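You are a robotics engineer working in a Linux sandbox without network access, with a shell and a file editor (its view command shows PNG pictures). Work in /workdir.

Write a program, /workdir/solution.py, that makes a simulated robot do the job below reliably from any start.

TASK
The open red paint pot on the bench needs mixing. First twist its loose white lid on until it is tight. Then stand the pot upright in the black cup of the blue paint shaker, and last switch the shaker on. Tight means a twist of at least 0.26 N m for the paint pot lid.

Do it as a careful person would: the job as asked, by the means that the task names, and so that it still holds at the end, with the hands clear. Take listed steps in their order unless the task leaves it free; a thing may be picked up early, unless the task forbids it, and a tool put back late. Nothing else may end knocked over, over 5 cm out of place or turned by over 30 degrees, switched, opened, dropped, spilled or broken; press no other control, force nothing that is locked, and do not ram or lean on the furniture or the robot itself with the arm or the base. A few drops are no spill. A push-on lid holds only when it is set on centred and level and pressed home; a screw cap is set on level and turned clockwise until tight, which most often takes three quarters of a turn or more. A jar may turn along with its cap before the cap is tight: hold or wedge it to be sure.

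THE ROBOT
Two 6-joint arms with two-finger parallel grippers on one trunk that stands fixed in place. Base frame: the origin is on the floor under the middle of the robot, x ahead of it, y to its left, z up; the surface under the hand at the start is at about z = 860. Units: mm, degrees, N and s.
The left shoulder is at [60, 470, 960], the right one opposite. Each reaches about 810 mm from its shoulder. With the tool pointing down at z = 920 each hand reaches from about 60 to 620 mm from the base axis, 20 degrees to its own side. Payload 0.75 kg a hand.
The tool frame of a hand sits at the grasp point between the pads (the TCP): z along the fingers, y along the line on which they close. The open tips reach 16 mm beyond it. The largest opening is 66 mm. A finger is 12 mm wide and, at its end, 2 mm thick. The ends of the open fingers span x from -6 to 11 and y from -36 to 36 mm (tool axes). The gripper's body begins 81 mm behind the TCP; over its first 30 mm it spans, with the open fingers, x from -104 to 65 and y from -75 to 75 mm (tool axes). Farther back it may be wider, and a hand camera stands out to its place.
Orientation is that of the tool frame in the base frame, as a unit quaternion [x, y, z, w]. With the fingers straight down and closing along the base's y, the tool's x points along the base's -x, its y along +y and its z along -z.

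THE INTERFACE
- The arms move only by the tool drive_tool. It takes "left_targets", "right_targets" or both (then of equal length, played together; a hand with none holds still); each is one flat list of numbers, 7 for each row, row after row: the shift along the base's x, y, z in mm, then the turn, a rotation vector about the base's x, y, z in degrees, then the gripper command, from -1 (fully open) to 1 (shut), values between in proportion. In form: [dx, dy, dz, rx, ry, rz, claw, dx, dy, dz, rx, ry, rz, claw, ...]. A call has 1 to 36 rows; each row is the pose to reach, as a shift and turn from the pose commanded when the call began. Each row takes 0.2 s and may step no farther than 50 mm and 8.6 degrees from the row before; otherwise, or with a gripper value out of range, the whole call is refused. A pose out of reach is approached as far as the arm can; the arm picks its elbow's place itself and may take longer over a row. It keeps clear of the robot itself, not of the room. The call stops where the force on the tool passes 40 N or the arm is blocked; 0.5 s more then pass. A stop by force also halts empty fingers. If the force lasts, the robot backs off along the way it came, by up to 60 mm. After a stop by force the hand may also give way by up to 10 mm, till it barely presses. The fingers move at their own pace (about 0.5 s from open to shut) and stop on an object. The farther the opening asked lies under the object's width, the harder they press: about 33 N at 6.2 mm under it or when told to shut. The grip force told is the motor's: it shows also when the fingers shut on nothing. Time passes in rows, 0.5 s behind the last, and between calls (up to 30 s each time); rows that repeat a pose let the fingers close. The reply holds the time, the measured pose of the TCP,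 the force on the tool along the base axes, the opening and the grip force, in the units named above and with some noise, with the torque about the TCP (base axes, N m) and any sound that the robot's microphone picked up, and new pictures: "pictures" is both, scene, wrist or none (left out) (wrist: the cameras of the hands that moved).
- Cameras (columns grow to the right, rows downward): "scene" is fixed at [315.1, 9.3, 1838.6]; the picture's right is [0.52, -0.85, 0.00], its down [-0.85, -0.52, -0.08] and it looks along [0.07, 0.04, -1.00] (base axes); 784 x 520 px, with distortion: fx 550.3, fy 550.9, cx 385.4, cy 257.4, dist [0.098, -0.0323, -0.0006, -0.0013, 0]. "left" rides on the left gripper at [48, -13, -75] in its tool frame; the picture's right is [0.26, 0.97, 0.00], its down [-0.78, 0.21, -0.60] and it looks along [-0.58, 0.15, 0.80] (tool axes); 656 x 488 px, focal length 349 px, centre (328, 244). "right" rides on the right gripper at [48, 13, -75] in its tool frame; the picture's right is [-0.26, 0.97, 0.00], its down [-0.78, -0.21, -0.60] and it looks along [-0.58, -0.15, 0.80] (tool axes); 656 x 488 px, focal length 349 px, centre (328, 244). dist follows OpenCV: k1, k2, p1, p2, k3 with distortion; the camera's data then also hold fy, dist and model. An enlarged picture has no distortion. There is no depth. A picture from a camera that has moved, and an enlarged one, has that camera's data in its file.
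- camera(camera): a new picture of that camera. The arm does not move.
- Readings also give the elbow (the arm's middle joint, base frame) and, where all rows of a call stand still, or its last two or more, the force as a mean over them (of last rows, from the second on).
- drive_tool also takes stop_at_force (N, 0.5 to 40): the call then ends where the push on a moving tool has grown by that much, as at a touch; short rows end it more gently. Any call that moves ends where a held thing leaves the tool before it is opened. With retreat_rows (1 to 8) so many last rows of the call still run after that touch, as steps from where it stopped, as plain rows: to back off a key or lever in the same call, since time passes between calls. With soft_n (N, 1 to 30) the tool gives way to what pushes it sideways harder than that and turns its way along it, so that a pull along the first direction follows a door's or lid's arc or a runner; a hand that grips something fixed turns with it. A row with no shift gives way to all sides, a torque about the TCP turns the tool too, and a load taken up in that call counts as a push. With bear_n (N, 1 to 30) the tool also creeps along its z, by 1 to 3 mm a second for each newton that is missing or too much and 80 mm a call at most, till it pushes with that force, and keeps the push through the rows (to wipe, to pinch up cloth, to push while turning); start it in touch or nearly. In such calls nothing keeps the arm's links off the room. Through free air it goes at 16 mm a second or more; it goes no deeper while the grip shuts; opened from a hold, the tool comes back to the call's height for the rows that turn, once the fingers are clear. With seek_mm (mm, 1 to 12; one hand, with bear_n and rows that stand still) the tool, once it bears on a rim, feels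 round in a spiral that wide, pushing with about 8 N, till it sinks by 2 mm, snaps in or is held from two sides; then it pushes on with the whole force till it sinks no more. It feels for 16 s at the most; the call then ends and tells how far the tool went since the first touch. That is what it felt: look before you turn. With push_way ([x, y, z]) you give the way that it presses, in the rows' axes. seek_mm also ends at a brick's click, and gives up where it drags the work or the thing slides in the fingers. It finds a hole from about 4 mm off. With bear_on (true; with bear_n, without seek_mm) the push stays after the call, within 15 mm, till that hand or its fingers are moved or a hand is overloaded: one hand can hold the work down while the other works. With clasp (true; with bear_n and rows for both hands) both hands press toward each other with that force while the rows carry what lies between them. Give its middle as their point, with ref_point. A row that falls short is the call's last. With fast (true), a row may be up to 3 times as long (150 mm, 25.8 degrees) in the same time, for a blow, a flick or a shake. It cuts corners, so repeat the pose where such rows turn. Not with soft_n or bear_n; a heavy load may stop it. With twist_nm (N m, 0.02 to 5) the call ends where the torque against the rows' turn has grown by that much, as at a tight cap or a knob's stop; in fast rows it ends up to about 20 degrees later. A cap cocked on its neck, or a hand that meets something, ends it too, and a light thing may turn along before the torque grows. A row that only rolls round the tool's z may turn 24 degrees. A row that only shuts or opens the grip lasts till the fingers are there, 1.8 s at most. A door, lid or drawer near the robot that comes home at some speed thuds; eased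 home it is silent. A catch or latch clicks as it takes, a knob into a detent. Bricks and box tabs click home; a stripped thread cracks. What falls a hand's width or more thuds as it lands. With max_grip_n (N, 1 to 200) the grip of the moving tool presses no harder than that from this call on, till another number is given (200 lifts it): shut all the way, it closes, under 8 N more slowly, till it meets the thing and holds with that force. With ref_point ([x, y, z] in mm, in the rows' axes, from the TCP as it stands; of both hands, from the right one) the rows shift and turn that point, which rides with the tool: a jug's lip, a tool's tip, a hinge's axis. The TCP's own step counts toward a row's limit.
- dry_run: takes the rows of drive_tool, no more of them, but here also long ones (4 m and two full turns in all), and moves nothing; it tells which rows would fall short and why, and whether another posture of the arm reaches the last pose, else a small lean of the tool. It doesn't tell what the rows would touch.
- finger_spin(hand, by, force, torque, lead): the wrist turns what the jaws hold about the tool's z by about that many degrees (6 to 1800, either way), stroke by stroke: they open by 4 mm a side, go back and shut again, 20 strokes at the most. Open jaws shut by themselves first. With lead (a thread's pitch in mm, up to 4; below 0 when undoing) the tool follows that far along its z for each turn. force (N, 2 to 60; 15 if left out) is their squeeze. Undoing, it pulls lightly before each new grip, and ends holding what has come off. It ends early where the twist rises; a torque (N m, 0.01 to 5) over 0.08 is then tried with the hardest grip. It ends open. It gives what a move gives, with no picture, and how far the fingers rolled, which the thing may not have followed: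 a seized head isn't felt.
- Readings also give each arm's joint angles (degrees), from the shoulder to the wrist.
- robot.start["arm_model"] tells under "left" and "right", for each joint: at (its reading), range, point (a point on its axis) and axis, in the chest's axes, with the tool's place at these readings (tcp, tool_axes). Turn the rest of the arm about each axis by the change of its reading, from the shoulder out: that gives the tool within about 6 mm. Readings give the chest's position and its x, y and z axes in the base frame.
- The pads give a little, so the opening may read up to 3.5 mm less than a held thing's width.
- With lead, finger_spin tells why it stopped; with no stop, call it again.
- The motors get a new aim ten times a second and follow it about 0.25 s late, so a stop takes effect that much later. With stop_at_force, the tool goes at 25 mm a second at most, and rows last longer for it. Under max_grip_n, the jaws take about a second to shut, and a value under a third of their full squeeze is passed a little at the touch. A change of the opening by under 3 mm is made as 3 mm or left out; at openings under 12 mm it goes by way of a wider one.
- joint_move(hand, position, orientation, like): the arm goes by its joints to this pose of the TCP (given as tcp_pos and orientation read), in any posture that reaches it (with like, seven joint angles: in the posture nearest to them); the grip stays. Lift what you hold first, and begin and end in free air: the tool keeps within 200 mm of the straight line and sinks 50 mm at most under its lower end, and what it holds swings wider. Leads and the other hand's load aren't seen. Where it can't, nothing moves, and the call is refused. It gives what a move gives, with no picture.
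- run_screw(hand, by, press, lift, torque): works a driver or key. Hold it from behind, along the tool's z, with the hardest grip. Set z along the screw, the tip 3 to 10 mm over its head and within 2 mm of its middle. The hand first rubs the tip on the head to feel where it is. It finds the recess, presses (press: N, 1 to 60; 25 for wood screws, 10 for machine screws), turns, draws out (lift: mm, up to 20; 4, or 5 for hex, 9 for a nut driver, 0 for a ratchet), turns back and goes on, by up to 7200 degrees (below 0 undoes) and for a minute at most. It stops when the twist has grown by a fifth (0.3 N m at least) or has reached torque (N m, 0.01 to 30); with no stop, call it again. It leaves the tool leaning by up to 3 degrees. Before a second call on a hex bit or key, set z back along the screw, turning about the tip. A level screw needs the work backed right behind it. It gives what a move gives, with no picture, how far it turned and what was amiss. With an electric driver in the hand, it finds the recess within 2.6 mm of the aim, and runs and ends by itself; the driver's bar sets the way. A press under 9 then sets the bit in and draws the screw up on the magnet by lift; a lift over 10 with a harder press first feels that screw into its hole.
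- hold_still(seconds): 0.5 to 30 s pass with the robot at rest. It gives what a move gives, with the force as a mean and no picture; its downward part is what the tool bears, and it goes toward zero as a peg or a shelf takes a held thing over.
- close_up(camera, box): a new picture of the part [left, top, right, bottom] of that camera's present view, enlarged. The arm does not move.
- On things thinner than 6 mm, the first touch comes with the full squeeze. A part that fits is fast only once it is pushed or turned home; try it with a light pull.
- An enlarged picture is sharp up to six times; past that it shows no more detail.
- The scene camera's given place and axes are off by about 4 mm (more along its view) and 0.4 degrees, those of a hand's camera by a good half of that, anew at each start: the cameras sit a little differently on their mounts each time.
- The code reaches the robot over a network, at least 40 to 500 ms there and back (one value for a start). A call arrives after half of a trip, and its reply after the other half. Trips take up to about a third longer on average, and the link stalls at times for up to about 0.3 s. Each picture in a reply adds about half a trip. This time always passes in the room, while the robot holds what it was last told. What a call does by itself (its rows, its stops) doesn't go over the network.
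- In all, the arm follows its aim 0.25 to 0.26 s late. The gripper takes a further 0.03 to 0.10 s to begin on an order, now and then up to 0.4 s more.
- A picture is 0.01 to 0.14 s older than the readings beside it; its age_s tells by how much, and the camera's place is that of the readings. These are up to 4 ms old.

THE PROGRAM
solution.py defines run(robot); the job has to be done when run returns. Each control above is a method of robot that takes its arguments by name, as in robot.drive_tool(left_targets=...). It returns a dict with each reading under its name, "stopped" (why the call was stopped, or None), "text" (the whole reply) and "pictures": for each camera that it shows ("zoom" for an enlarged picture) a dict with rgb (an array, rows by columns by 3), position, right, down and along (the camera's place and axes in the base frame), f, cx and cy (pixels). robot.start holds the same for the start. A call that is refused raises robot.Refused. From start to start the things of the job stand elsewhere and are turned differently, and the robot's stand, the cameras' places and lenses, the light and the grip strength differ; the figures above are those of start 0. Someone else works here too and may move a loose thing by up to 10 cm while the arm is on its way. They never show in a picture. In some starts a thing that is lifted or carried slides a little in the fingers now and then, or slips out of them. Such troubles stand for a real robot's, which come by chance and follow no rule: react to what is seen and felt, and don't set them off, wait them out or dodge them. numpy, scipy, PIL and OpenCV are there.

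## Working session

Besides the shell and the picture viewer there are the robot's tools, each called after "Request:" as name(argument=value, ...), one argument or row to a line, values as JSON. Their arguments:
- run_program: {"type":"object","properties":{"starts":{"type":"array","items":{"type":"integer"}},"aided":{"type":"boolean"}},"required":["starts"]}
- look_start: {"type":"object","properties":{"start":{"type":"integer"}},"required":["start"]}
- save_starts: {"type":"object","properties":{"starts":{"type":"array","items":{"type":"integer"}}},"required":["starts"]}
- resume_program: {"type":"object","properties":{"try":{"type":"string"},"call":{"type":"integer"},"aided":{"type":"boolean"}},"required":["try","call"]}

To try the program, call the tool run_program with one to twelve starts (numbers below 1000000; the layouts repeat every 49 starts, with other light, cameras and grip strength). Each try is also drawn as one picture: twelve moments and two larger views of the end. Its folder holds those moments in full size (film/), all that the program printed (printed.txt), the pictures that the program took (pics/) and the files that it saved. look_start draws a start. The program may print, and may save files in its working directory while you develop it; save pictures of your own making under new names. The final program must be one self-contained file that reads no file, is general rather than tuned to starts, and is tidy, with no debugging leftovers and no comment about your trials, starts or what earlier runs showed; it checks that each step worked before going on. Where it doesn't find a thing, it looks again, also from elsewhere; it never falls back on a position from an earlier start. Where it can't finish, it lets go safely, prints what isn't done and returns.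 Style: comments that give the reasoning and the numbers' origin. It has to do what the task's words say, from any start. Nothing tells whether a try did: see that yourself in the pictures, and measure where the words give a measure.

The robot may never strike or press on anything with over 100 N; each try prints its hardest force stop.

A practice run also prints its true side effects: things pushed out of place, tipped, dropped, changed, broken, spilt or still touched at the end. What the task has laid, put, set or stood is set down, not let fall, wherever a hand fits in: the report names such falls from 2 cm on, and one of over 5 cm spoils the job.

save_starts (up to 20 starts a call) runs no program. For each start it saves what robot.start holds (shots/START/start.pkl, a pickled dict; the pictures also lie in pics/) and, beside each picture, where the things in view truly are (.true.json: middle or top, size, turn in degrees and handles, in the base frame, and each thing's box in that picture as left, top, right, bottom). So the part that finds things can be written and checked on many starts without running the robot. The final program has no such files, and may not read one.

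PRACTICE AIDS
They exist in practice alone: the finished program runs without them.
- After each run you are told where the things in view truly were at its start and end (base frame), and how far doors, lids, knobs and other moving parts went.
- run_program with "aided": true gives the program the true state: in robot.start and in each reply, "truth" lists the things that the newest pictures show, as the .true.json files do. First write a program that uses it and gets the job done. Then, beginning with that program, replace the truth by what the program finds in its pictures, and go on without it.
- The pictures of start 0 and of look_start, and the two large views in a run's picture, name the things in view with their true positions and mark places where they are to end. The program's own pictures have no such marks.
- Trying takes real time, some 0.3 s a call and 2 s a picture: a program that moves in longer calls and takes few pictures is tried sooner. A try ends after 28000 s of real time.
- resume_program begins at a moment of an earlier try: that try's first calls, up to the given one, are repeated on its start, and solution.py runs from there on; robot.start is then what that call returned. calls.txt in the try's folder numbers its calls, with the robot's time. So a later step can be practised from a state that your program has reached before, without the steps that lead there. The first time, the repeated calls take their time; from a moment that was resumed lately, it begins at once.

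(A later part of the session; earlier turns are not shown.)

```bash
cd /workdir; ls; ls src runs; cat build.sh; cat src/a_head.py
```

```text
base.py
build.sh
exp.py
fing.py
kin.py
lib.py
mont.py
off.py
pics
reg.py
runs
shots
solution.py
src
start0
t_fing.py
t_id.py
t_id2.py
t_reg.py
tab.py
runs:
002_start1
005_start0
006_start0
007_start0
008_start0
008_start49
009_start0
010_start0
011_start0
012_start0

src:
a_head.py
b_hand.py
x_cell.py
x_exp.py
x_round.py
#!/bin/bash
cd /workdir; cat "$@" > solution.py; python3 -c "import ast;ast.parse(open('solution.py').read())"
import cv2
import numpy as np
from scipy.ndimage import map_coordinates
from scipy.optimize import minimize
from scipy.spatial.transform import Rotation

BENCH = 860.0                    # height of the bench top (task sheet)
UP = np.array([0.0, 0.0, 1.0])
TIP = 16.0                       # the fingertips reach this far past the TCP (task sheet)
OPEN = 66.0                      # largest opening (task sheet)


class Trouble(Exception):
    """A step can't be done or didn't work."""


def turn(rotvec_deg):
    return Rotation.from_rotvec(np.radians(rotvec_deg)).as_matrix()


def turn_of(matrix):
    return np.degrees(Rotation.from_matrix(matrix).as_rotvec())


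def unit(v):
    return v / np.linalg.norm(v, axis=-1, keepdims=True)


def attitude(heading, pitch=90.0, roll=0.0):
    """Tool axes with the fingers pointing toward `heading`, `pitch` degrees under the horizontal.

    At roll 0 the hand's camera is below (or behind) the fingers, at roll 180 above them.
    """
    return turn([0, 0, heading]) @ turn([0, pitch - 90, 0]) @ np.diag([-1.0, 1, -1]) @ turn([0, 0, roll])


def blur(image, sigma):
    return cv2.GaussianBlur(image, (0, 0), sigma)


def pixels(image, uv):
    return map_coordinates(image, [uv[..., 1], uv[..., 0]], order=1, mode="nearest")


def lattice(*axes):
    return np.stack(np.meshgrid(*axes, indexing="ij"), -1)


def climb(score, start, step):
    """The local maximum of `score` near `start`."""
    simplex = start + np.vstack([np.zeros(len(start)), np.eye(len(start)) * step])
    options = dict(initial_simplex=simplex, xatol=0.02, fatol=1e-4)
    return minimize(lambda x: -score(x), start, method="Nelder-Mead", options=options).x


# --------------------------------------------------------------------------------------------
# Pictures
# --------------------------------------------------------------------------------------------

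class Picture:
    """One picture with the camera's pose; `axes` has the rows right, down and along."""

    def __init__(self, data):
        self.rgb = data["rgb"].astype(np.float32)
        self.position = np.array(data["position"], float)
        u, _, vt = np.linalg.svd(np.array([data["right"], data["down"], data["along"]], float))
        self.axes = u @ vt
        self.focal = np.array([data["f"], data.get("fy", data["f"])], float)
        self.centre = np.array([data["cx"], data["cy"]], float)
        self.dist = data.get("dist")
        self.size = np.array(self.rgb.shape[1::-1])
        # Colour is taken as log ratios, which shadow and exposure leave nearly alone.
        logs = np.log(blur(self.rgb, 0.8) + 4)
        self.warm = logs[..., 0] - logs[..., 2]
        self.red = logs[..., 0] - logs[..., 1]
        self.light = np.log(self.rgb @ np.float32([0.6, 0.4, 0]) + 4)
        # Wood is orange: red over green over blue. What is far greyer than most of it isn't wood.
        orange = (self.warm > 0.3) & (self.red > 0.1) & (self.red < 0.65 * self.warm) & (logs[..., 0] > 3.75)
        self.wood_warmth = float(np.median(self.warm[orange])) if orange.sum() > 500 else 0.9
        self.wood = orange & (self.warm > 0.55 * self.wood_warmth)
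        self.inner_wood = cv2.erode(self.wood.astype(np.uint8), np.ones((5, 5)))

    def moved(self, shift, rotation):
        other = object.__new__(Picture)
        other.__dict__.update(self.__dict__, position=self.position + shift, axes=self.axes @ rotation.T)
        return other

    def _distort(self, xy):
        k1, k2, p1, p2, k3 = self.dist
        x, y = xy[..., 0], xy[..., 1]
        r = np.minimum(x * x + y * y, 2.0)      # the lens polynomial holds only near the picture
        scale = 1 + r * (k1 + r * (k2 + r * k3))
        return np.stack([x * scale + 2 * p1 * x * y + p2 * (r + 2 * x * x),
                         y * scale + 2 * p2 * x * y + p1 * (r + 2 * y * y)], -1)

    def project(self, points):
        d = (np.asarray(points, float) - self.position) @ self.axes.T
        xy = d[..., :2] / np.maximum(d[..., 2:], 1.0)
        return self.centre + self.focal * (xy if self.dist is None else self._distort(xy))

    def on_level(self, uv, z):
        """Where the rays through pixels `uv` meet the height z."""
        seen = xy = (np.asarray(uv, float) - self.centre) / self.focal
        for _ in range(0 if self.dist is None else 8):
            xy = xy + seen - self._distort(xy)
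        ray = np.concatenate([xy, np.ones_like(xy[..., :1])], -1) @ self.axes
        return self.position + ray * (z - self.position[2]) / ray[..., 2:]

    def shows(self, points, margin=0):
        uv = self.project(points)
        return ((uv >= margin) & (uv <= self.size - 1 - margin)).all(-1)

    def drape(self, image, points, smooth=True):
        """The values of `image` at a grid of points in the room; 0 outside the picture."""
        uv = np.clip(self.project(points), -9, 2000).astype(np.float32)
        return cv2.remap(image, uv[..., 0], uv[..., 1], cv2.INTER_LINEAR if smooth else cv2.INTER_NEAREST)

    def edge_steps(self, image, points, ahead, gap):
        """How much `image` rises across an outline, from `gap` pixels on its right to its left."""
        uv = self.project(points)
        along = unit(self.project(ahead) - uv + 1e-9)
        side = np.stack([along[..., 1], -along[..., 0]], -1) * gap
        return pixels(image, uv + side) - pixels(image, uv - side)


# --------------------------------------------------------------------------------------------
# The wood grain as a ruler
# --------------------------------------------------------------------------------------------

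class BenchMap:
    """A plan of the bench's grain, made by the fixed camera.

    The hands truly lie up to 6 degrees and several mm from their readings. Laying a hand's
    picture over this plan gives that camera's true pose, in the frame of the fixed camera.
    """

    # mm per cell: the two blurs (mm) whose difference keeps the grain and drops the shading
    LEVELS = {3: (3, 12), 2: (2, 7), 1: (1, 4)}
    # What is known of a hand camera's pose beforehand: 6 mm and 3.5 degrees (task sheet).
    PRIOR = np.diag(1 / np.array([6.0] * 3 + [0.06] * 3) ** 2)

    def __init__(self, pictures, x_range, y_range):
        points = lattice(np.arange(*x_range), np.arange(*y_range), [BENCH])[:, :, 0]
        total = np.zeros(points.shape[:2], np.float32)
        weights = total.copy()
        for picture in pictures:
            light, seen, footprint = self._sample(picture, points, 1)
            inside = cv2.distanceTransform(seen.astype(np.uint8), cv2.DIST_L2, 3)
            weight = np.minimum(inside, 20) / footprint.astype(np.float32) ** 4     # sharpest wins
            total += light * weight
            weights += weight
        known = cv2.erode((weights > 0).astype(np.uint8), np.ones((3, 3))) > 0
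        self.levels = {}
        for cell, (fine, wide) in self.LEVELS.items():
            grain = self._grain(total / (weights + 1e-9), weights > 0, fine, wide)
            self.levels[cell] = points[::cell, ::cell], grain[::cell, ::cell], known[::cell, ::cell]

    @staticmethod
    def _sample(picture, points, cell):
        d = points - picture.position
        reach = np.linalg.norm(d, axis=-1)
        facing = np.clip(d @ picture.axes[2] / reach, 0.05, 1)
        footprint = reach ** 2 / np.abs(d[..., 2]) / picture.focal[0] * facing ** 1.5   # mm per pixel
        seen = picture.drape(picture.inner_wood, points, smooth=False) > 0
        shrink = cell / np.median(footprint[seen]) if seen.any() else 1
        light = blur(picture.light, 0.45 * shrink) if shrink > 1.3 else picture.light
        return picture.drape(light, points), seen, footprint

    @staticmethod
    def _grain(light, seen, fine, wide):
        mask = seen.astype(np.float32)

        def mean(image, sigma):
            return blur(image * mask, sigma) / (blur(mask, sigma) + 1e-4)
        band = mean(light, fine) - mean(light, wide)
        return mask * band / np.sqrt(mean(band * band, 1.2 * wide) + 0.008 ** 2)

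    def _view(self, picture, cell, window=np.s_[:, :]):
        light, seen, footprint = self._sample(picture, self.levels[cell][0][window], cell)
        seen &= footprint < max(1.1 * cell, 1.6)
        fine, wide = self.LEVELS[cell]
        return self._grain(light, seen, fine / cell, wide / cell), seen

    def _guesses(self, picture, cells=15):
        """Rough poses, best first, from sliding the view over the plan at several yaws."""
        points, grain, known = self.levels[3]
        found = []
        for yaw in (-6, -3, 0, 3, 6):
            turned = picture.moved(0, turn([0, 0, yaw]))
            view, seen = self._view(turned, 3)
            if seen.sum() < 200:
                continue
            match, overlap = (cv2.matchTemplate(np.pad(np.float32(a), cells), np.float32(b), cv2.TM_CCORR)
                              for a, b in ((grain * known, view), (known, seen)))
            match /= np.sqrt(np.maximum(overlap, 0) + 100)
            slide = 3.0 * (np.array(np.unravel_index(match.argmax(), match.shape)) - cells)
            ray = points[seen].mean(0) - picture.position
            tilt = np.cross(unit(ray), unit(ray + np.append(slide, 0)))
            found.append((match.max(), turned.moved(0, turn(np.degrees(tilt)))))
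        return [guess for _, guess in sorted(found, key=lambda f: -f[0])]

    def _refine(self, picture, prior, cell):
        """Gauss-Newton on the camera's six freedoms: picture, agreement and its spread in mm."""
        rows, columns = np.nonzero(self._view(picture, 3)[1] & self.levels[3][2])
        if len(rows) < 150:
            return picture, 0.0, np.inf
        window = tuple(slice(max(0, 3 * k.min() - 15) // cell, (3 * k.max() + 15) // cell) for k in (rows, columns))
        points, grain, known = (layer[window] for layer in self.levels[cell])
        for _ in range(8):
            view, seen = self._view(picture, cell, window)
            use = known & (cv2.erode(seen.astype(np.uint8), np.ones((3, 3))) > 0)
            if use.sum() < 100:
                return picture, 0.0, np.inf
            # Patches that don't correlate (shadows of the arms, things that stand up) count little.
            both, plan, own = (blur(a * use, 5 / cell + 1)[use] for a in (grain * view, grain ** 2, view ** 2))
            agreement = both / np.sqrt(plan * own + 1e-6)
            miss = (view - grain)[use]
            weight = np.clip(agreement + 0.1, 0.05, 1) ** 3 / (1 + miss ** 2) * cell ** 2 / 30
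            gx, gy = (g[use] for g in np.gradient((grain + view) / 2, cell))
            ray = points[use] - picture.position
            push = np.stack([gx, gy, -(gx * ray[:, 0] + gy * ray[:, 1]) / ray[:, 2]], 1)
            jacobian = np.hstack([push, np.cross(ray, push)])
            normal = (jacobian.T * weight) @ jacobian + self.PRIOR
            off = np.append(picture.position - prior.position, np.radians(turn_of(picture.axes.T @ prior.axes)))
            step = 1.3 * np.linalg.solve(normal, jacobian.T @ (weight * miss) - self.PRIOR @ off)
            picture = picture.moved(step[:3], turn(np.degrees(step[3:])))
            if np.abs(step[:3]).max() < 0.08 * cell and np.abs(step[3:]).max() < 5e-4 * cell:
                break
        return picture, float(agreement.mean()), float(np.sqrt(np.diag(np.linalg.inv(normal))[:3].max()))

    def locate(self, picture, rough):
        """The picture with its true pose, or None if it shows too little grain that fits."""
        starts = self._guesses(picture)[:3] if rough else [picture]
        if not starts:
            return None
        best = max((self._refine(start, picture, 3) for start in starts), key=lambda r: r[1])
        for cell in (2, 1):
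            best = self._refine(best[0], picture, cell)
        self.info = best[1:]
        # A right fit agrees by 0.5 or more and a chance fit by about 0.25.
        return best[0] if best[1] > 0.42 and best[2] < 2.5 else None
```

```bash
cd /workdir; cat src/b_hand.py; cat src/x_cell.py; cat src/x_round.py
```

```text
# --------------------------------------------------------------------------------------------
# The hands
# --------------------------------------------------------------------------------------------

class Arm:
    """Kinematics from robot.start["arm_model"]; the third of its seven joints is fixed."""

    def __init__(self, model, chest, chest_axes):
        frame = np.array(chest_axes, float).T
        self.zero = np.array(model["at"], float)
        self.limits = np.array(model["range"], float)
        self.points = chest + np.array(model["point"]) @ frame.T
        self.axes = np.array(model["axis"]) @ frame.T
        self.tcp = chest + frame @ model["tcp"]
        self.tool = frame @ Rotation.from_matrix(np.array(model["tool_axes"]).T).as_matrix()
        self.shoulder = self.points[1]

    def forward(self, joints):
        """TCP, tool axes, and the tool's motion (mm and degrees) per degree of each joint."""
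        rotation, shift, points, axes = np.eye(3), np.zeros(3), [], []
        for point, axis, angle in zip(self.points, self.axes, joints - self.zero):
            points.append(rotation @ point + shift)
            axes.append(rotation @ axis)
            rotation = rotation @ turn(axis * angle)
            shift = points[-1] - rotation @ point
        tcp = rotation @ self.tcp + shift
        jacobian = np.hstack([np.radians(np.cross(axes, tcp - points)), axes]).T
        return tcp, rotation @ self.tool, jacobian

    def inverse(self, position, axes, joints):
        """The joints, near the given ones, that come closest to a pose, and the miss in mm."""
        scale = np.array([1, 1, 1, 3.5, 3.5, 3.5])      # mm per degree at 200 mm, the hand's length
        for _ in range(60):
            tcp, tool, jacobian = self.forward(joints)
            miss = scale * np.append(position - tcp, turn_of(axes @ tool.T))
            if np.linalg.norm(miss) < 0.05:
                break
            jacobian = jacobian * scale[:, None]
            step = np.linalg.solve(jacobian.T @ jacobian + 0.02 * np.eye(7), jacobian.T @ miss)
            joints = np.clip(joints + step / max(1, np.abs(step).max() / 12), *self.limits.T)
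        return joints, np.linalg.norm(miss)

    def heading(self, position):
        d = position[:2] - self.shoulder[:2]
        return np.degrees(np.arctan2(d[1], d[0]))


def finger_outline(width):
    """Points on the outline of both fingertips in the tool frame, each with one a bit farther on.

    A tip's end spans x from -1 to 9.5 mm; the two edges that run back from it were triangulated.
    """
    points, ahead = [], []
    for side in (-1, 1):
        near, far = np.array([[9.5, side * width / 2, TIP], [-1.0, side * width / 2, TIP]])
        corners = [near + [2.1, side * 9.6, -15], near, far, far + [-5.3, side * 1.3, -15]][::-side]
        for a, b in zip(corners, corners[1:]):
            share = np.linspace(0.15, 0.85, 8)[:, None]
            points.append(a + (b - a) * share)
            ahead.append(a + (b - a) * (share + 0.05))
    return np.vstack(points), np.vstack(ahead)


class Hand:
    """One arm, commanded by the true pose of its tool as far as that is known."""

    # Degrees by which each joint trails its command through friction; set a little low, so that
    # making up for it never overshoots.
    SLACK = np.array([0.10, 0.70, 0.0, 0.33, 0.08, 0.10, 0.15])

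    def __init__(self, cell, side):
        start = cell.robot.start
        self.cell, self.side = cell, side
        self.arm = Arm(start["arm_model"][side], np.array(start["chest position"]), start["chest axes"])
        self.opening = OPEN                  # the opening that is asked for
        self.shift = np.zeros(3)             # true minus read position
        self.tilt = np.eye(3)                # turn from the read to the true axes
        self.located = False
        self.lag = np.zeros(7)               # where each joint lies within its slack, -1 to 1
        self.mount = None                    # the camera's true place in the tool frame

    def reading(self, name):
        return np.array(self.cell.last[f"{self.side}_{name}"], float)

    @property
    def read_pose(self):
        return self.reading("tcp_pos"), Rotation.from_quat(self.reading("orientation")).as_matrix()

    @property
    def position(self):
        return self.read_pose[0] + self.shift

    @property
    def axes(self):
        return self.tilt @ self.read_pose[1]

    @property
    def joints(self):
        return self.reading("joint angles")

    @property
    def width(self):
        return float(self.reading("width"))

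    def solve(self, position, axes, joints=None):
        return self.arm.inverse(position - self.shift, self.tilt.T @ axes, self.joints if joints is None else joints)

    # ---- seeing

    def find_mount(self, picture):
        """Finds where the camera sits on its mount, from the dark fingertips in its picture."""
        tcp, axes = self.read_pose
        points, ahead = (p @ axes.T + tcp for p in finger_outline(self.width))

        def score(offset, image, gap):
            offset = (offset @ axes.T)[..., None, :]
            return np.tanh(1.5 * picture.edge_steps(image, points - offset, ahead - offset, gap)).mean(-1)
        logs = np.log(picture.rgb[..., 0] + 10)
        fine = np.arange(-9, 9.1, 0.75)      # the mount is off by some 2 mm, more along its view
        offsets = lattice(fine, fine, fine[::2]).reshape(-1, 3)
        offset = offsets[score(offsets, blur(logs, 1.5), 2.5).argmax()]
        sharp = blur(picture.rgb[..., 0], 0.9) / 100
        offset = climb(lambda x: score(x, sharp, 0.8), offset, 0.7)
        self.mount = axes.T @ (picture.position - tcp) + offset
        return score(offset, logs, 2.5)

    def look(self):
        """A picture with the camera's true pose. Where it shows the bench, the hand learns from it."""
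        picture = Picture(self.cell.call("camera", camera=self.side)["pictures"][self.side])
        picture = picture.moved(self.position + self.axes @ self.mount - picture.position, self.tilt)
        fitted = self.cell.map.locate(picture, rough=False) if self.located else None
        fitted = fitted or self.cell.map.locate(picture, rough=True)
        self.fresh = fitted is not None
        if fitted is None:
            return picture
        self.located = True
        self.tilt = fitted.axes.T @ picture.axes @ self.tilt
        self.shift = fitted.position - self.axes @ self.mount - self.read_pose[0]
        return fitted

    # ---- moving

    def drive(self, steps, **options):
        """Plays rows of shifts and turns with the present opening, and keeps track of the slack."""
        before, (_, _, jacobian) = self.joints, self.arm.forward(self.joints)
        claw = 1 - 2 * self.opening / OPEN
        rows = [float(value) for step in steps for value in (*step, claw)]
        reply = self.cell.call("drive_tool", pictures="none", **{f"{self.side}_targets": rows}, **options)
        return reply

    def move(self, position, axes=None, speed=35.0, rest=2, **options):
        """One straight move, `speed` mm a row, with the joints' slack taken up in advance."""
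        axes = self.axes if axes is None else axes
        way = np.append(position - self.position, turn_of(axes @ self.axes.T))
        count = int(np.clip(np.ceil(max(np.linalg.norm(way[:3]) / speed, np.linalg.norm(way[3:]) / 7)), 1, 36 - rest))
        before = self.joints
        # The slack that counts is that of each joint's last way of turning.
        nearly = 1 - 1 / count
        joints = before
        for share in np.linspace(0, nearly, 1 + count // 3 + (count > 1))[1:]:
            joints = self.solve(self.position + share * way[:3], turn(share * way[3:]) @ self.axes, joints)[0]
        end = self.solve(position, axes, joints)[0]
        if count == 1:
            joints = self.arm.inverse(*self.read_pose, before)[0]
        last = end - joints
        lag = np.where(np.abs(last) > 0.04, np.sign(last), self.lag)
        extra = self.arm.forward(end)[2] @ (self.SLACK * (lag - self.lag))
        shares = np.append(np.arange(1, count + 1) / count, np.ones(rest))
        steps = [np.append(share * way[:3] + min(1, 3 * share) * extra[:3],
                           turn_of(turn(min(1, 3 * share) * extra[3:]) @ turn(share * way[3:]))) for share in shares]
        self.lag = lag
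        return self.drive(steps, **options)

    def miss(self, position, axes):
        return np.append(position - self.position, turn_of(axes @ self.axes.T))

    def settle(self, position, axes=None, across=0.8, height=1.2, tries=6, **options):
        """Moves, and corrects till the readings are within `across` and `height` mm of the aim."""
        axes = self.axes if axes is None else axes
        for _ in range(tries):
            miss = self.miss(position, axes)
            DEBUG and print('    settle', self.side, miss)
            if np.hypot(*miss[:2]) < across and abs(miss[2]) < height and np.linalg.norm(miss[3:]) < 1:
                return True
            self.move(position, axes, **options)
        return False

    def grip(self, opening, **options):
        self.opening = opening
        return self.drive([np.zeros(6)] * 2, **options)

import pickle
DEBUG=False
np.set_printoptions(precision=1,suppress=True,linewidth=170)
class Cell:
    def __init__(self, robot):
        self.robot=robot; self.last=robot.start; self.n=0
        self.left=Hand(self,'left'); self.right=Hand(self,'right')
    def call(self,name,**k):
        r=getattr(self.robot,name)(**k); self.n+=1
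        if 'left_tcp_pos' in r: self.last=r
        self.reply=r
        pass
        extra=[l for l in r['text'].split('\n') if not l.startswith(('left_','right_','chest','clock','left joints','right joints')) and 'times; it has' not in l and l!='taken' and l.strip()]
        if extra and name!='dry_run': print('  [%d %s]'%(self.n,name),extra)
        return r
    def zoom(self,X,half,cam='scene'):
        u,v=self.scene.project(X); h=half*self.scene.focal[0]/np.linalg.norm(self.scene.position-X)
        box=np.clip([u-h,v-h*.8,u+h,v+h*.8],0,np.tile(self.scene.size,2))
        return Picture(self.call('close_up',camera=cam,box=[int(a) for a in box])['pictures']['zoom'])
    def setup(self):
        s=self.robot.start; self.scene=Picture(s['pictures']['scene'])
        for h in (self.left,self.right): print('mount',h.find_mount(Picture(s['pictures'][h.side])),h.mount)
        self.left.move(np.array([250,470,1160.]),attitude(0)); self.right.move(np.array([250,-470,1160.]),attitude(0))
        self.pics=[self.zoom(np.array([x,y,860.]),210) for x in (370,600) for y in (-100,120,340)]
        self.map=BenchMap(self.pics,(260,800),(-260,520))
def dump(c,name='state.pkl',**k):
    pickle.dump(dict(map=c.map.__dict__,scene=c.scene.__dict__,model=c.robot.start.get('arm_model'),hands=[{a:v for a,v in h.__dict__.items() if a not in('cell','arm')} for h in (c.left,c.right)],**k),open(name,'wb'))
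    print('dumped',name,'at call',c.n)
def resume(robot,path):
    s=pickle.load(open('/workdir/runs/'+path,'rb'))
    robot.start.setdefault('arm_model',s['model'])
    if 'left_tcp_pos' not in robot.start: robot.start.update(robot.hold_still(seconds=.5))
    c=Cell(robot); c.map=object.__new__(BenchMap); c.map.__dict__=s['map']; c.scene=object.__new__(Picture); c.scene.__dict__=s['scene']
    for h,d in zip((c.left,c.right),s['hands']): h.__dict__.update(d)
    return c,s

def circle(centre,radius,count=48,lead=0.):
    a=np.linspace(0,2*np.pi,count,endpoint=False)+lead
    return np.asarray(centre)[...,None,:]+radius*np.stack([np.cos(a),np.sin(a),0*a],-1)
def fit_ring(pic,guess,z,r,reach=12):
    img=np.clip(pic.red,0,1.2)
    def score(xy,img,gap):
        c=np.concatenate([xy,np.full(xy.shape[:-1]+(1,),z)],-1)
        return np.tanh(2*pic.edge_steps(img,circle(c,r),circle(c,r,lead=.05),gap)).mean(-1)
    g=np.arange(-reach,reach+.1,.7); G=lattice(g,g).reshape(-1,2)+guess[:2]
    x=G[score(G,img,2).argmax()]; x=climb(lambda x:score(x,img/2,1),x,.5)
    return np.append(x,z),score(x,img,2)
def cyl_outline(pic,c,r,z0,z1,lead=0.):
    top=circle(np.concatenate([c,np.full(c.shape[:-1]+(1,),z1)],-1),r,lead=lead)
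    out=top[...,:2]-c[...,None,:]
    near=(out*(pic.position[:2]-top[...,:2])).sum(-1)>0
    return top,near
def fit_lid(pic,guess,z0,z1,r=15,reach=12):
    img=-np.clip(pic.warm/pic.wood_warmth,0,1.1)
    def score(xy,img,gap):
        a,near=cyl_outline(pic,xy,r,z0,z1); b,_=cyl_outline(pic,xy,r,z0,z1,.05)
        a[...,2]-=near*(z1-z0); b[...,2]-=near*(z1-z0)
        return np.tanh(3*pic.edge_steps(img,a,b,gap)).mean(-1)
    g=np.arange(-reach,reach+.1,.7); G=lattice(g,g).reshape(-1,2)+guess[:2]
    x=G[score(G,img,2).argmax()]; x=climb(lambda x:score(x,img/2,1),x,.5)
    return np.append(x,z1),score(x,img,2)
def truth_of(robot):
    T=robot.start['truth']
    lids=[t for t in T if t['name']=='paint pot lid']; pots=[t for t in T if t['name']=='paint pot']
    pot=[p for p in pots if not any(np.hypot(*np.subtract(l['centre'],p['centre'])[:2])<3 for l in lids)][0]
    lid=min(lids,key=lambda t:t['centre'][2])
    return np.array(pot['centre']),np.array(lid['centre'])
def tell(c,tag=''):
    r=c.call('camera',camera='scene')
    print(tag,[(t['name'][6:],t['centre'],t['yaw'],t['tilt']) for t in r['truth'] if t['name'] in('paint pot','paint pot lid') and np.hypot(*(np.array(t['centre'])-c.left.position)[:2])<45])
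```

```bash
cd /workdir; cat src/x_exp.py; cat off.py mont.py tab.py
```

```text
def run(robot):
    c,s=resume(robot,'011_start0/state.pkl'); L=c.left; pot=s['pot']
    def st(t): print(t,'pos',L.position,'J7',L.joints[6],'F',L.reading('contact_force'),'T',L.reading('wrist_torque').round(2).tolist(),'w',L.width); tell(c,'     ')
    L.grip(46); L.move(L.position+[0,0,25]); st('open')
    D=attitude(60); L.move(L.position,attitude(-90)); L.move(L.position,D); p=L.look(); pot,sc=fit_lid(p,L.position,896,909); print(pot,sc)
    L.settle(np.r_[pot[:2],913]-D[:,0]*1.5,D); L.grip(0); st('grip')
    for i in range(9):
        L.drive([[0,0,0,0,0,-a] for a in (5,10,15,20,20,20)],bear_n=25,twist_nm=.35); st('turn')
import pickle,glob,json
for f in ('a_head','b_hand'): exec(open(f'/workdir/src/{f}.py').read())
np.set_printoptions(precision=1,suppress=True,linewidth=170)
def arms():
    d=pickle.load(open('/workdir/shots/0/start.pkl','rb'))
    return [Arm(d['arm_model'][h],np.array(d['chest position']),d['chest axes']) for h in ('left','right')]
def loadpic(path):
    c=json.load(open(path+'.json')); c['rgb']=cv2.imread(path+'.png')[...,::-1].copy(); return Picture(c)
import cv2,sys,numpy as np
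def mont(files,out,cols=3,w=520,label=True):
    ims=[]
    for f in files:
        i=cv2.imread(f) if isinstance(f,str) else f
        i=cv2.resize(i,(w,int(i.shape[0]*w/i.shape[1])),interpolation=cv2.INTER_AREA)
        if label and isinstance(f,str): cv2.putText(i,'/'.join(f.split('/')[-3::2]),(3,13),0,.42,(0,255,255),1)
        ims.append(i)
    h=max(i.shape[0] for i in ims)
    ims=[np.pad(i,((0,h-i.shape[0]),(0,0),(0,0))) for i in ims]
    while len(ims)%cols: ims.append(ims[0]*0)
    cv2.imwrite(out,np.vstack([np.hstack(ims[r:r+cols]) for r in range(0,len(ims),cols)]))
if __name__=='__main__':
    mont(sys.argv[3:],'/workdir/pics/m.png',int(sys.argv[1]),int(sys.argv[2]))
import json,pickle,glob,sys,numpy as np
def things(s):
    out={}
    for c in ('scene','left','right'):
        for t in json.load(open(f'shots/{s}/pics/000_{c}.true.json'))['things']:
            p=tuple(t.get('centre',t.get('top')))
            k=(t['name'],p)
            o=out.setdefault(k,dict(t,seen=''))
            if 'box' in t: o['seen']+=c[0]
    return list(out.values())
if __name__=='__main__':
  for s in range(int(sys.argv[1]),int(sys.argv[2])):
    T=things(s); d=pickle.load(open(f'shots/{s}/start.pkl','rb'))
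    lids=[t for t in T if t['name']=='paint pot lid']
    pots=[t for t in T if t['name']=='paint pot']
    f=lambda t:'(%d,%d,%d)%s'%(*t.get('centre',t.get('top')),t['seen'])
    op=[p for p in pots if not any(abs(l['centre'][0]-p['centre'][0])+abs(l['centre'][1]-p['centre'][1])<3 for l in lids)]
    ll=[l for l in lids if l['foot_top_z'][0]<pots[0]['foot_top_z'][0]+10]
    sh=[t for t in T if t['name']=='paint shaker']
    print(s,'open',*map(f,op),'lid',*map(f,ll),'others',*[f(p) for p in pots if p not in op],'shaker',*[f(t)+str(t['yaw']) for t in sh],'L',np.round(d['left_tcp_pos']).astype(int),'R',np.round(d['right_tcp_pos']).astype(int),'cam',np.round(d['pictures']['scene']['position']).astype(int))
```

View /workdir/start0/pics/000_scene.png

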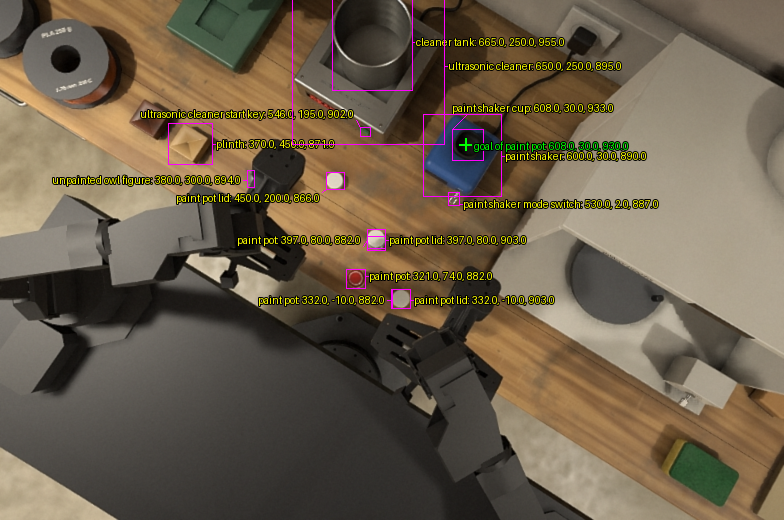

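```bash
cd /workdir; python3 tab.py 0 49; ls runs/010_start0 runs/010_start0/pics | head -80; cat runs/010_start0/calls.txt | cut -c1-200 | head -50
```

```text
0 open (321,74,882)slr lid (450,200,866)sl others (332,-10,882)slr (397,80,882)slr shaker (600,30,890)slr-90.0 L [ 294  197 1116] R [ 281  -71 1115] cam [ 315    9 1839]
1 open (453,355,882)sl lid (450,200,866)sl others (365,186,882)sl (430,276,882)sl shaker L [ 312  280 1117] R [ 300 -470 1158] cam [ 626 -162 1948]
2 open (326,24,882)slr lid (450,200,866)slr others (365,-61,882)slr (430,29,882)slr shaker (600,30,890)slr-90.0 L [ 264  120 1115] R [ 285  -58 1115] cam [ 408   44 1835]
3 open (412,218,882)slr lid (500,250,866)sl others (415,107,882)sl (480,197,882)sl shaker (650,80,890)slr-90.0 L [ 306  286 1159] R [ 288  -42 1116] cam [ 397    6 1814]
4 open (303,39,882)sr lid (450,150,866)slr others (331,-60,882)sr (396,30,882)slr shaker L [ 313  167 1116] R [ 278  -84 1114] cam [ 574  -11 1815]
5 open (374,105,882)slr lid (450,200,866)sl others (430,127,882)sl (365,37,882)slr shaker (600,30,890)slr-90.0 L [ 312  168 1115] R [ 278  -82 1115] cam [ 411  123 1816]
6 open (327,215,882)slr lid (450,150,866)sl others (365,13,882)slr (430,103,882)sl shaker (600,-20,890)sr-90.0 L [ 283  214 1162] R [ 283  -63 1114] cam [ 408   19 1846]
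7 open (381,144,882)slr lid (450,200,866)sl others (365,58,882)slr (430,148,882)sl shaker L [ 322  268 1116] R [ 285  -54 1114] cam [ 450  -42 1807]
8 open (324,164,882)slr lid (450,200,866)slr others (365,52,882)slr (430,142,882)slr shaker (600,30,890)sr-90.0 L [ 310  282 1170] R [ 284  -58 1114] cam [ 304  185 1842]
9 open (300,243,882)sl lid (450,150,866)sl others shaker L [ 308  283 1175] R [ 300 -470 1158] cam [ 168 -205 1907]
10 open (428,97,882)s lid (450,200,866)slr others (365,-179,882)sr (430,-89,882)sr shaker (600,30,890)slr-90.0 L [ 286  210 1116] R [ 283  -65 1114] cam [ 630   77 1766]
11 open (420,183,882)sl lid (500,250,866)sl others (480,98,882)s (415,8,882)sl shaker L [ 316  274 1116] R [ 300 -470 1158] cam [ 613 -107 1900]
12 open (337,170,882)slr lid (450,150,866)slr others (336,-60,882)lr (401,30,882)slr shaker (600,-20,890)slr-90.0 L [ 290  203 1116] R [ 284  -60 1114] cam [ 284  -87 1825]
13 open (374,213,882)slr lid (500,200,866)sl others (415,48,882)slr (480,138,882)sl shaker (650,30,890)slr-90.0 L [ 292  202 1115] R [ 285  -54 1114] cam [ 386   27 1840]
14 open (481,135,882)sl lid (450,200,866)sl others (365,-65,882)slr (430,25,882)sr shaker (600,30,890)slr-90.0 L [ 295  196 1116] R [ 279  -82 1115] cam [ 558  -44 1770]
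15 open (492,209,882)sl lid (450,150,866)sl others (415,-60,882)slr (480,30,882)sr shaker L [ 288  207 1116] R [ 279  -80 1114] cam [ 238   21 1781]
16 open (301,52,882)slr lid (450,200,866)sl others (365,-39,882)slr (430,51,882)sr shaker (600,30,890)slr-90.0 L [ 298  193 1116] R [ 287  -43 1114] cam [ 408  105 1848]
17 open (392,134,882)slr lid (450,200,866)slr others (314,-10,882)slr (379,80,882)slr shaker (600,30,890)slr-90.0 L [ 308  176 1116] R [ 288  -37 1115] cam [ 608   55 1781]
18 open (410,103,882)slr lid (450,200,866)slr others (406,-10,882)slr (471,80,882)sl shaker (600,30,890)slr-90.0 L [ 298  191 1116] R [ 277  -87 1115] cam [ 461  217 1786]
19 open (504,183,882)s lid (450,250,866)sl others (482,130,882)sl (417,40,882)s shaker L [ 335  318 1116] R [ 301 -470 1158] cam [ 740    6 1874]
20 open (375,216,882)sl lid (450,200,866)slr others (365,-38,882)slr (430,52,882)s shaker (600,30,890)slr-90.0 L [ 271  229 1142] R [ 283  -64 1114] cam [ 440   58 1818]
21 open (503,160,882)sl lid (450,200,866)sl others (415,-10,882)slr (480,80,882)sl shaker (600,30,890)slr-90.0 L [ 284  213 1147] R [ 283  -62 1115] cam [ 554   65 1767]
22 open (306,233,882)sl lid (450,150,866)sl others (365,-3,882)slr (430,87,882)s shaker (600,-20,890)sr-90.0 L [ 269  231 1154] R [ 283  -60 1114] cam [ 570  -99 1805]
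23 open (344,129,882)slr lid (450,150,866)sl others (365,-93,882)slr (430,-3,882)slr shaker (600,-20,890)slr-90.0 L [ 310  172 1115] R [ 284  -60 1114] cam [ 496  -12 1823]
24 open (309,185,882)sl lid (450,150,866)sl others (430,66,882)sl (365,-24,882)sl shaker L [ 307  178 1115] R [ 300 -470 1158] cam [ 279 -214 1917]
25 open (503,133,882)sl lid (500,200,866)sl others (415,-58,882)slr (480,32,882)sr shaker (650,30,890)slr-90.0 L [ 310  172 1115] R [ 282  -66 1114] cam [ 538   71 1786]
26 open (328,106,882)slr lid (450,150,866)sl others (365,-96,882)slr (430,-6,882)sr shaker (600,-20,890)slr-90.0 L [ 313  167 1116] R [ 283  -64 1114] cam [ 619  156 1789]
27 open (377,245,882)sl lid (500,200,866)sl others (415,33,882)sl (480,123,882)s shaker L [ 334  253 1116] R [ 286  -50 1114] cam [ 619  243 1800]
28 open (395,243,882)sl lid (500,200,866)sl others (415,40,882)sl (480,130,882)s shaker L [ 310  281 1174] R [ 283  -61 1114] cam [ 574  325 1790]
29 open (307,258,882)sl lid (450,250,866)sl others (393,130,882)sl (328,40,882)sl shaker L [ 296  296 1164] R [ 300 -470 1158] cam [ 671  -39 1854]
30 open (379,185,882)slr lid (450,200,866)sl others (365,50,882)slr (430,140,882)sl shaker (600,30,890)slr-90.0 L [ 273  225 1145] R [ 287  -47 1114] cam [ 526  105 1807]
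31 open (549,180,882)sl lid (500,200,866)sl others (464,-10,882)sr (529,80,882)sl shaker (650,30,890)slr-90.0 L [ 312  170 1116] R [ 281  -74 1114] cam [ 757   80 1726]
32 open (334,68,882)slr lid (450,200,866)slr others (365,-176,882)sr (430,-86,882)sr shaker (600,30,890)slr-90.0 L [ 312  168 1116] R [ 281  -74 1115] cam [ 595  -78 1784]
33 open (311,390,882)sl lid (450,250,866)sl others (430,185,882)sl shaker L [ 360  364 1117] R [ 300 -470 1159] cam [  93 -136 1949]
34 open (317,255,882)sl lid (450,200,866)sl others (430,125,882)sl (365,35,882)sl shaker L [ 310  282 1142] R [ 301 -470 1158] cam [ 663 -186 1861]
35 open (317,188,882)sl lid (450,200,866)sl others (430,39,882)s (365,-51,882)s shaker L [ 287  208 1116] R [ 300 -471 1158] cam [ 467 -303 1882]
36 open (317,106,882)slr lid (450,200,866)sl others (315,-10,882)sr (380,80,882)slr shaker L [ 322  268 1116] R [ 285  -53 1115] cam [ 345  172 1846]
37 open (371,106,882)sl lid (450,250,866)sl others (480,130,882)s (415,40,882)sl shaker L [ 329  299 1116] R [ 300 -470 1158] cam [ 655  -24 1874]
38 open (397,136,882)sl lid (450,200,866)sl others (398,80,882)sl shaker L [ 364  313 1116] R [ 300 -470 1158] cam [ 471   95 1910]
39 open (312,68,882)slr lid (450,150,866)slr others (365,-108,882)slr (430,-18,882)slr shaker (600,-20,890)slr-90.0 L [ 296  194 1156] R [ 279  -79 1115] cam [ 538   75 1829]
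40 open (377,206,882)sl lid (450,200,866)sl others (430,132,882)sl (365,42,882)sl shaker L [ 288  206 1116] R [ 301 -470 1158] cam [  65 -213 1838]
41 open (356,232,882)sl lid (450,200,866)sl others (312,-10,882)slr (377,80,882)slr shaker (600,30,890)slr-90.0 L [ 286  210 1116] R [ 286  -53 1114] cam [ 587   64 1798]
42 open (329,179,882)slr lid (450,250,866)sl others (430,202,882)slr (365,112,882)slr shaker L [ 319  270 1116] R [ 288  -39 1114] cam [ 289   19 1826]
43 open (383,83,882)slr lid (450,150,866)sl others (332,-60,882)slr (397,30,882)sl shaker (600,-20,890)slr-90.0 L [ 300  189 1155] R [ 270 -106 1115] cam [ 632   60 1779]
44 open (323,206,882)sl lid (450,200,866)sl others (335,-10,882)sr (400,80,882)sl shaker L [ 331  257 1116] R [ 286  -53 1114] cam [ -61  -36 2106]
45 open (320,202,882)slr lid (450,200,866)sl others (320,-10,882)slr (385,80,882)sr shaker (600,30,890)slr-90.0 L [ 285  211 1116] R [ 286  -49 1114] cam [ 611  140 1796]
46 open (429,243,882)sl lid (500,200,866)sl others (415,49,882)sl (480,139,882)s shaker L [ 306  286 1170] R [ 284  -59 1115] cam [ 542  164 1817]
47 open (422,155,882)slr lid (450,200,866)sl others (325,-10,882)slr (390,80,882)slr shaker (600,30,890)slr-90.0 L [ 295  197 1116] R [ 278  -82 1115] cam [ 653  164 1747]
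48 open (328,168,882)slr lid (450,200,866)slr others (324,-10,882)slr (389,80,882)slr shaker (600,30,890)slr-90.0 L [ 296  196 1116] R [ 282  -66 1115] cam [ 573   80 1806]
runs/010_start0:
calls.txt
film
film.png
pics
printed.txt
solution.py
state.pkl

runs/010_start0/pics:
000_left.json
000_left.png
000_right.json
000_right.png
000_scene.json
000_scene.png
004_zoom.json
004_zoom.png
005_zoom.json
005_zoom.png
006_zoom.json
006_zoom.png
007_zoom.json
007_zoom.png
008_zoom.json
008_zoom.png
009_zoom.json
009_zoom.png
011_left.json
011_left.png
015_left.json
015_left.png
023_left.json
023_left.png
030_left.json
030_left.png
033_scene.json
033_scene.png
034_left.json
034_left.png
036_left.json
036_left.png
037_scene.json
037_scene.png
039_left.json
039_left.png
044_left.json
044_left.png
046_left.json
046_left.png
047_scene.json
047_scene.png
049_scene.json
049_scene.png
051_scene.json
051_scene.png
053_scene.json
053_scene.png
055_scene.json
055_scene.png
057_scene.json
057_scene.png
059_scene.json
059_scene.png
061_scene.json
061_scene.png
062_left.json
062_left.png
065_scene.json
065_scene.png
068_scene.json
068_scene.png
071_scene.json
071_scene.png
072_left.json
072_left.png
1 3.2 s drive_tool
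2 6.6 s drive_tool
3 6.6 s close_up
4 6.7 s close_up
5 6.9 s close_up
6 7.0 s close_up
7 7.1 s close_up
8 7.2 s close_up
9 11.2 s drive_tool
10 11.2 s camera
11 13.7 s drive_tool
12 14.9 s drive_tool
13 14.9 s camera
14 16.6 s drive_tool
15 17.8 s drive_tool
16 19.0 s drive_tool
17 20.1 s drive_tool
18 21.3 s drive_tool
19 22.4 s drive_tool
20 22.5 s camera
21 23.9 s drive_tool
22 25.1 s drive_tool
23 26.3 s drive_tool
24 27.4 s drive_tool
25 28.7 s drive_tool
26 28.8 s camera
27 30.3 s drive_tool
28 30.4 s camera
29 30.5 s camera
30 32.2 s drive_tool
31 32.3 s camera
32 32.9 s camera
33 35.1 s drive_tool
34 35.2 s camera
35 36.7 s drive_tool
36 37.8 s drive_tool
37 39.0 s drive_tool
38 39.0 s camera
39 40.5 s drive_tool
40 40.6 s camera
41 41.0 s camera
42 43.2 s drive_tool
43 43.2 s camera
44 44.6 s drive_tool
45 44.7 s camera
46 46.1 s drive_tool
47 46.1 s camera
48 47.5 s drive_tool
49 47.6 s camera
50 49.0 s drive_tool
```

```bash
cd /workdir; python3 mont.py 4 480 $(for s in 1 4 7 9 11 15 19 24 27 28 29 33 34 35 36 37 38 40 42 44; do echo shots/$s/pics/000_scene.png; done)
```

```text
(no output)
```

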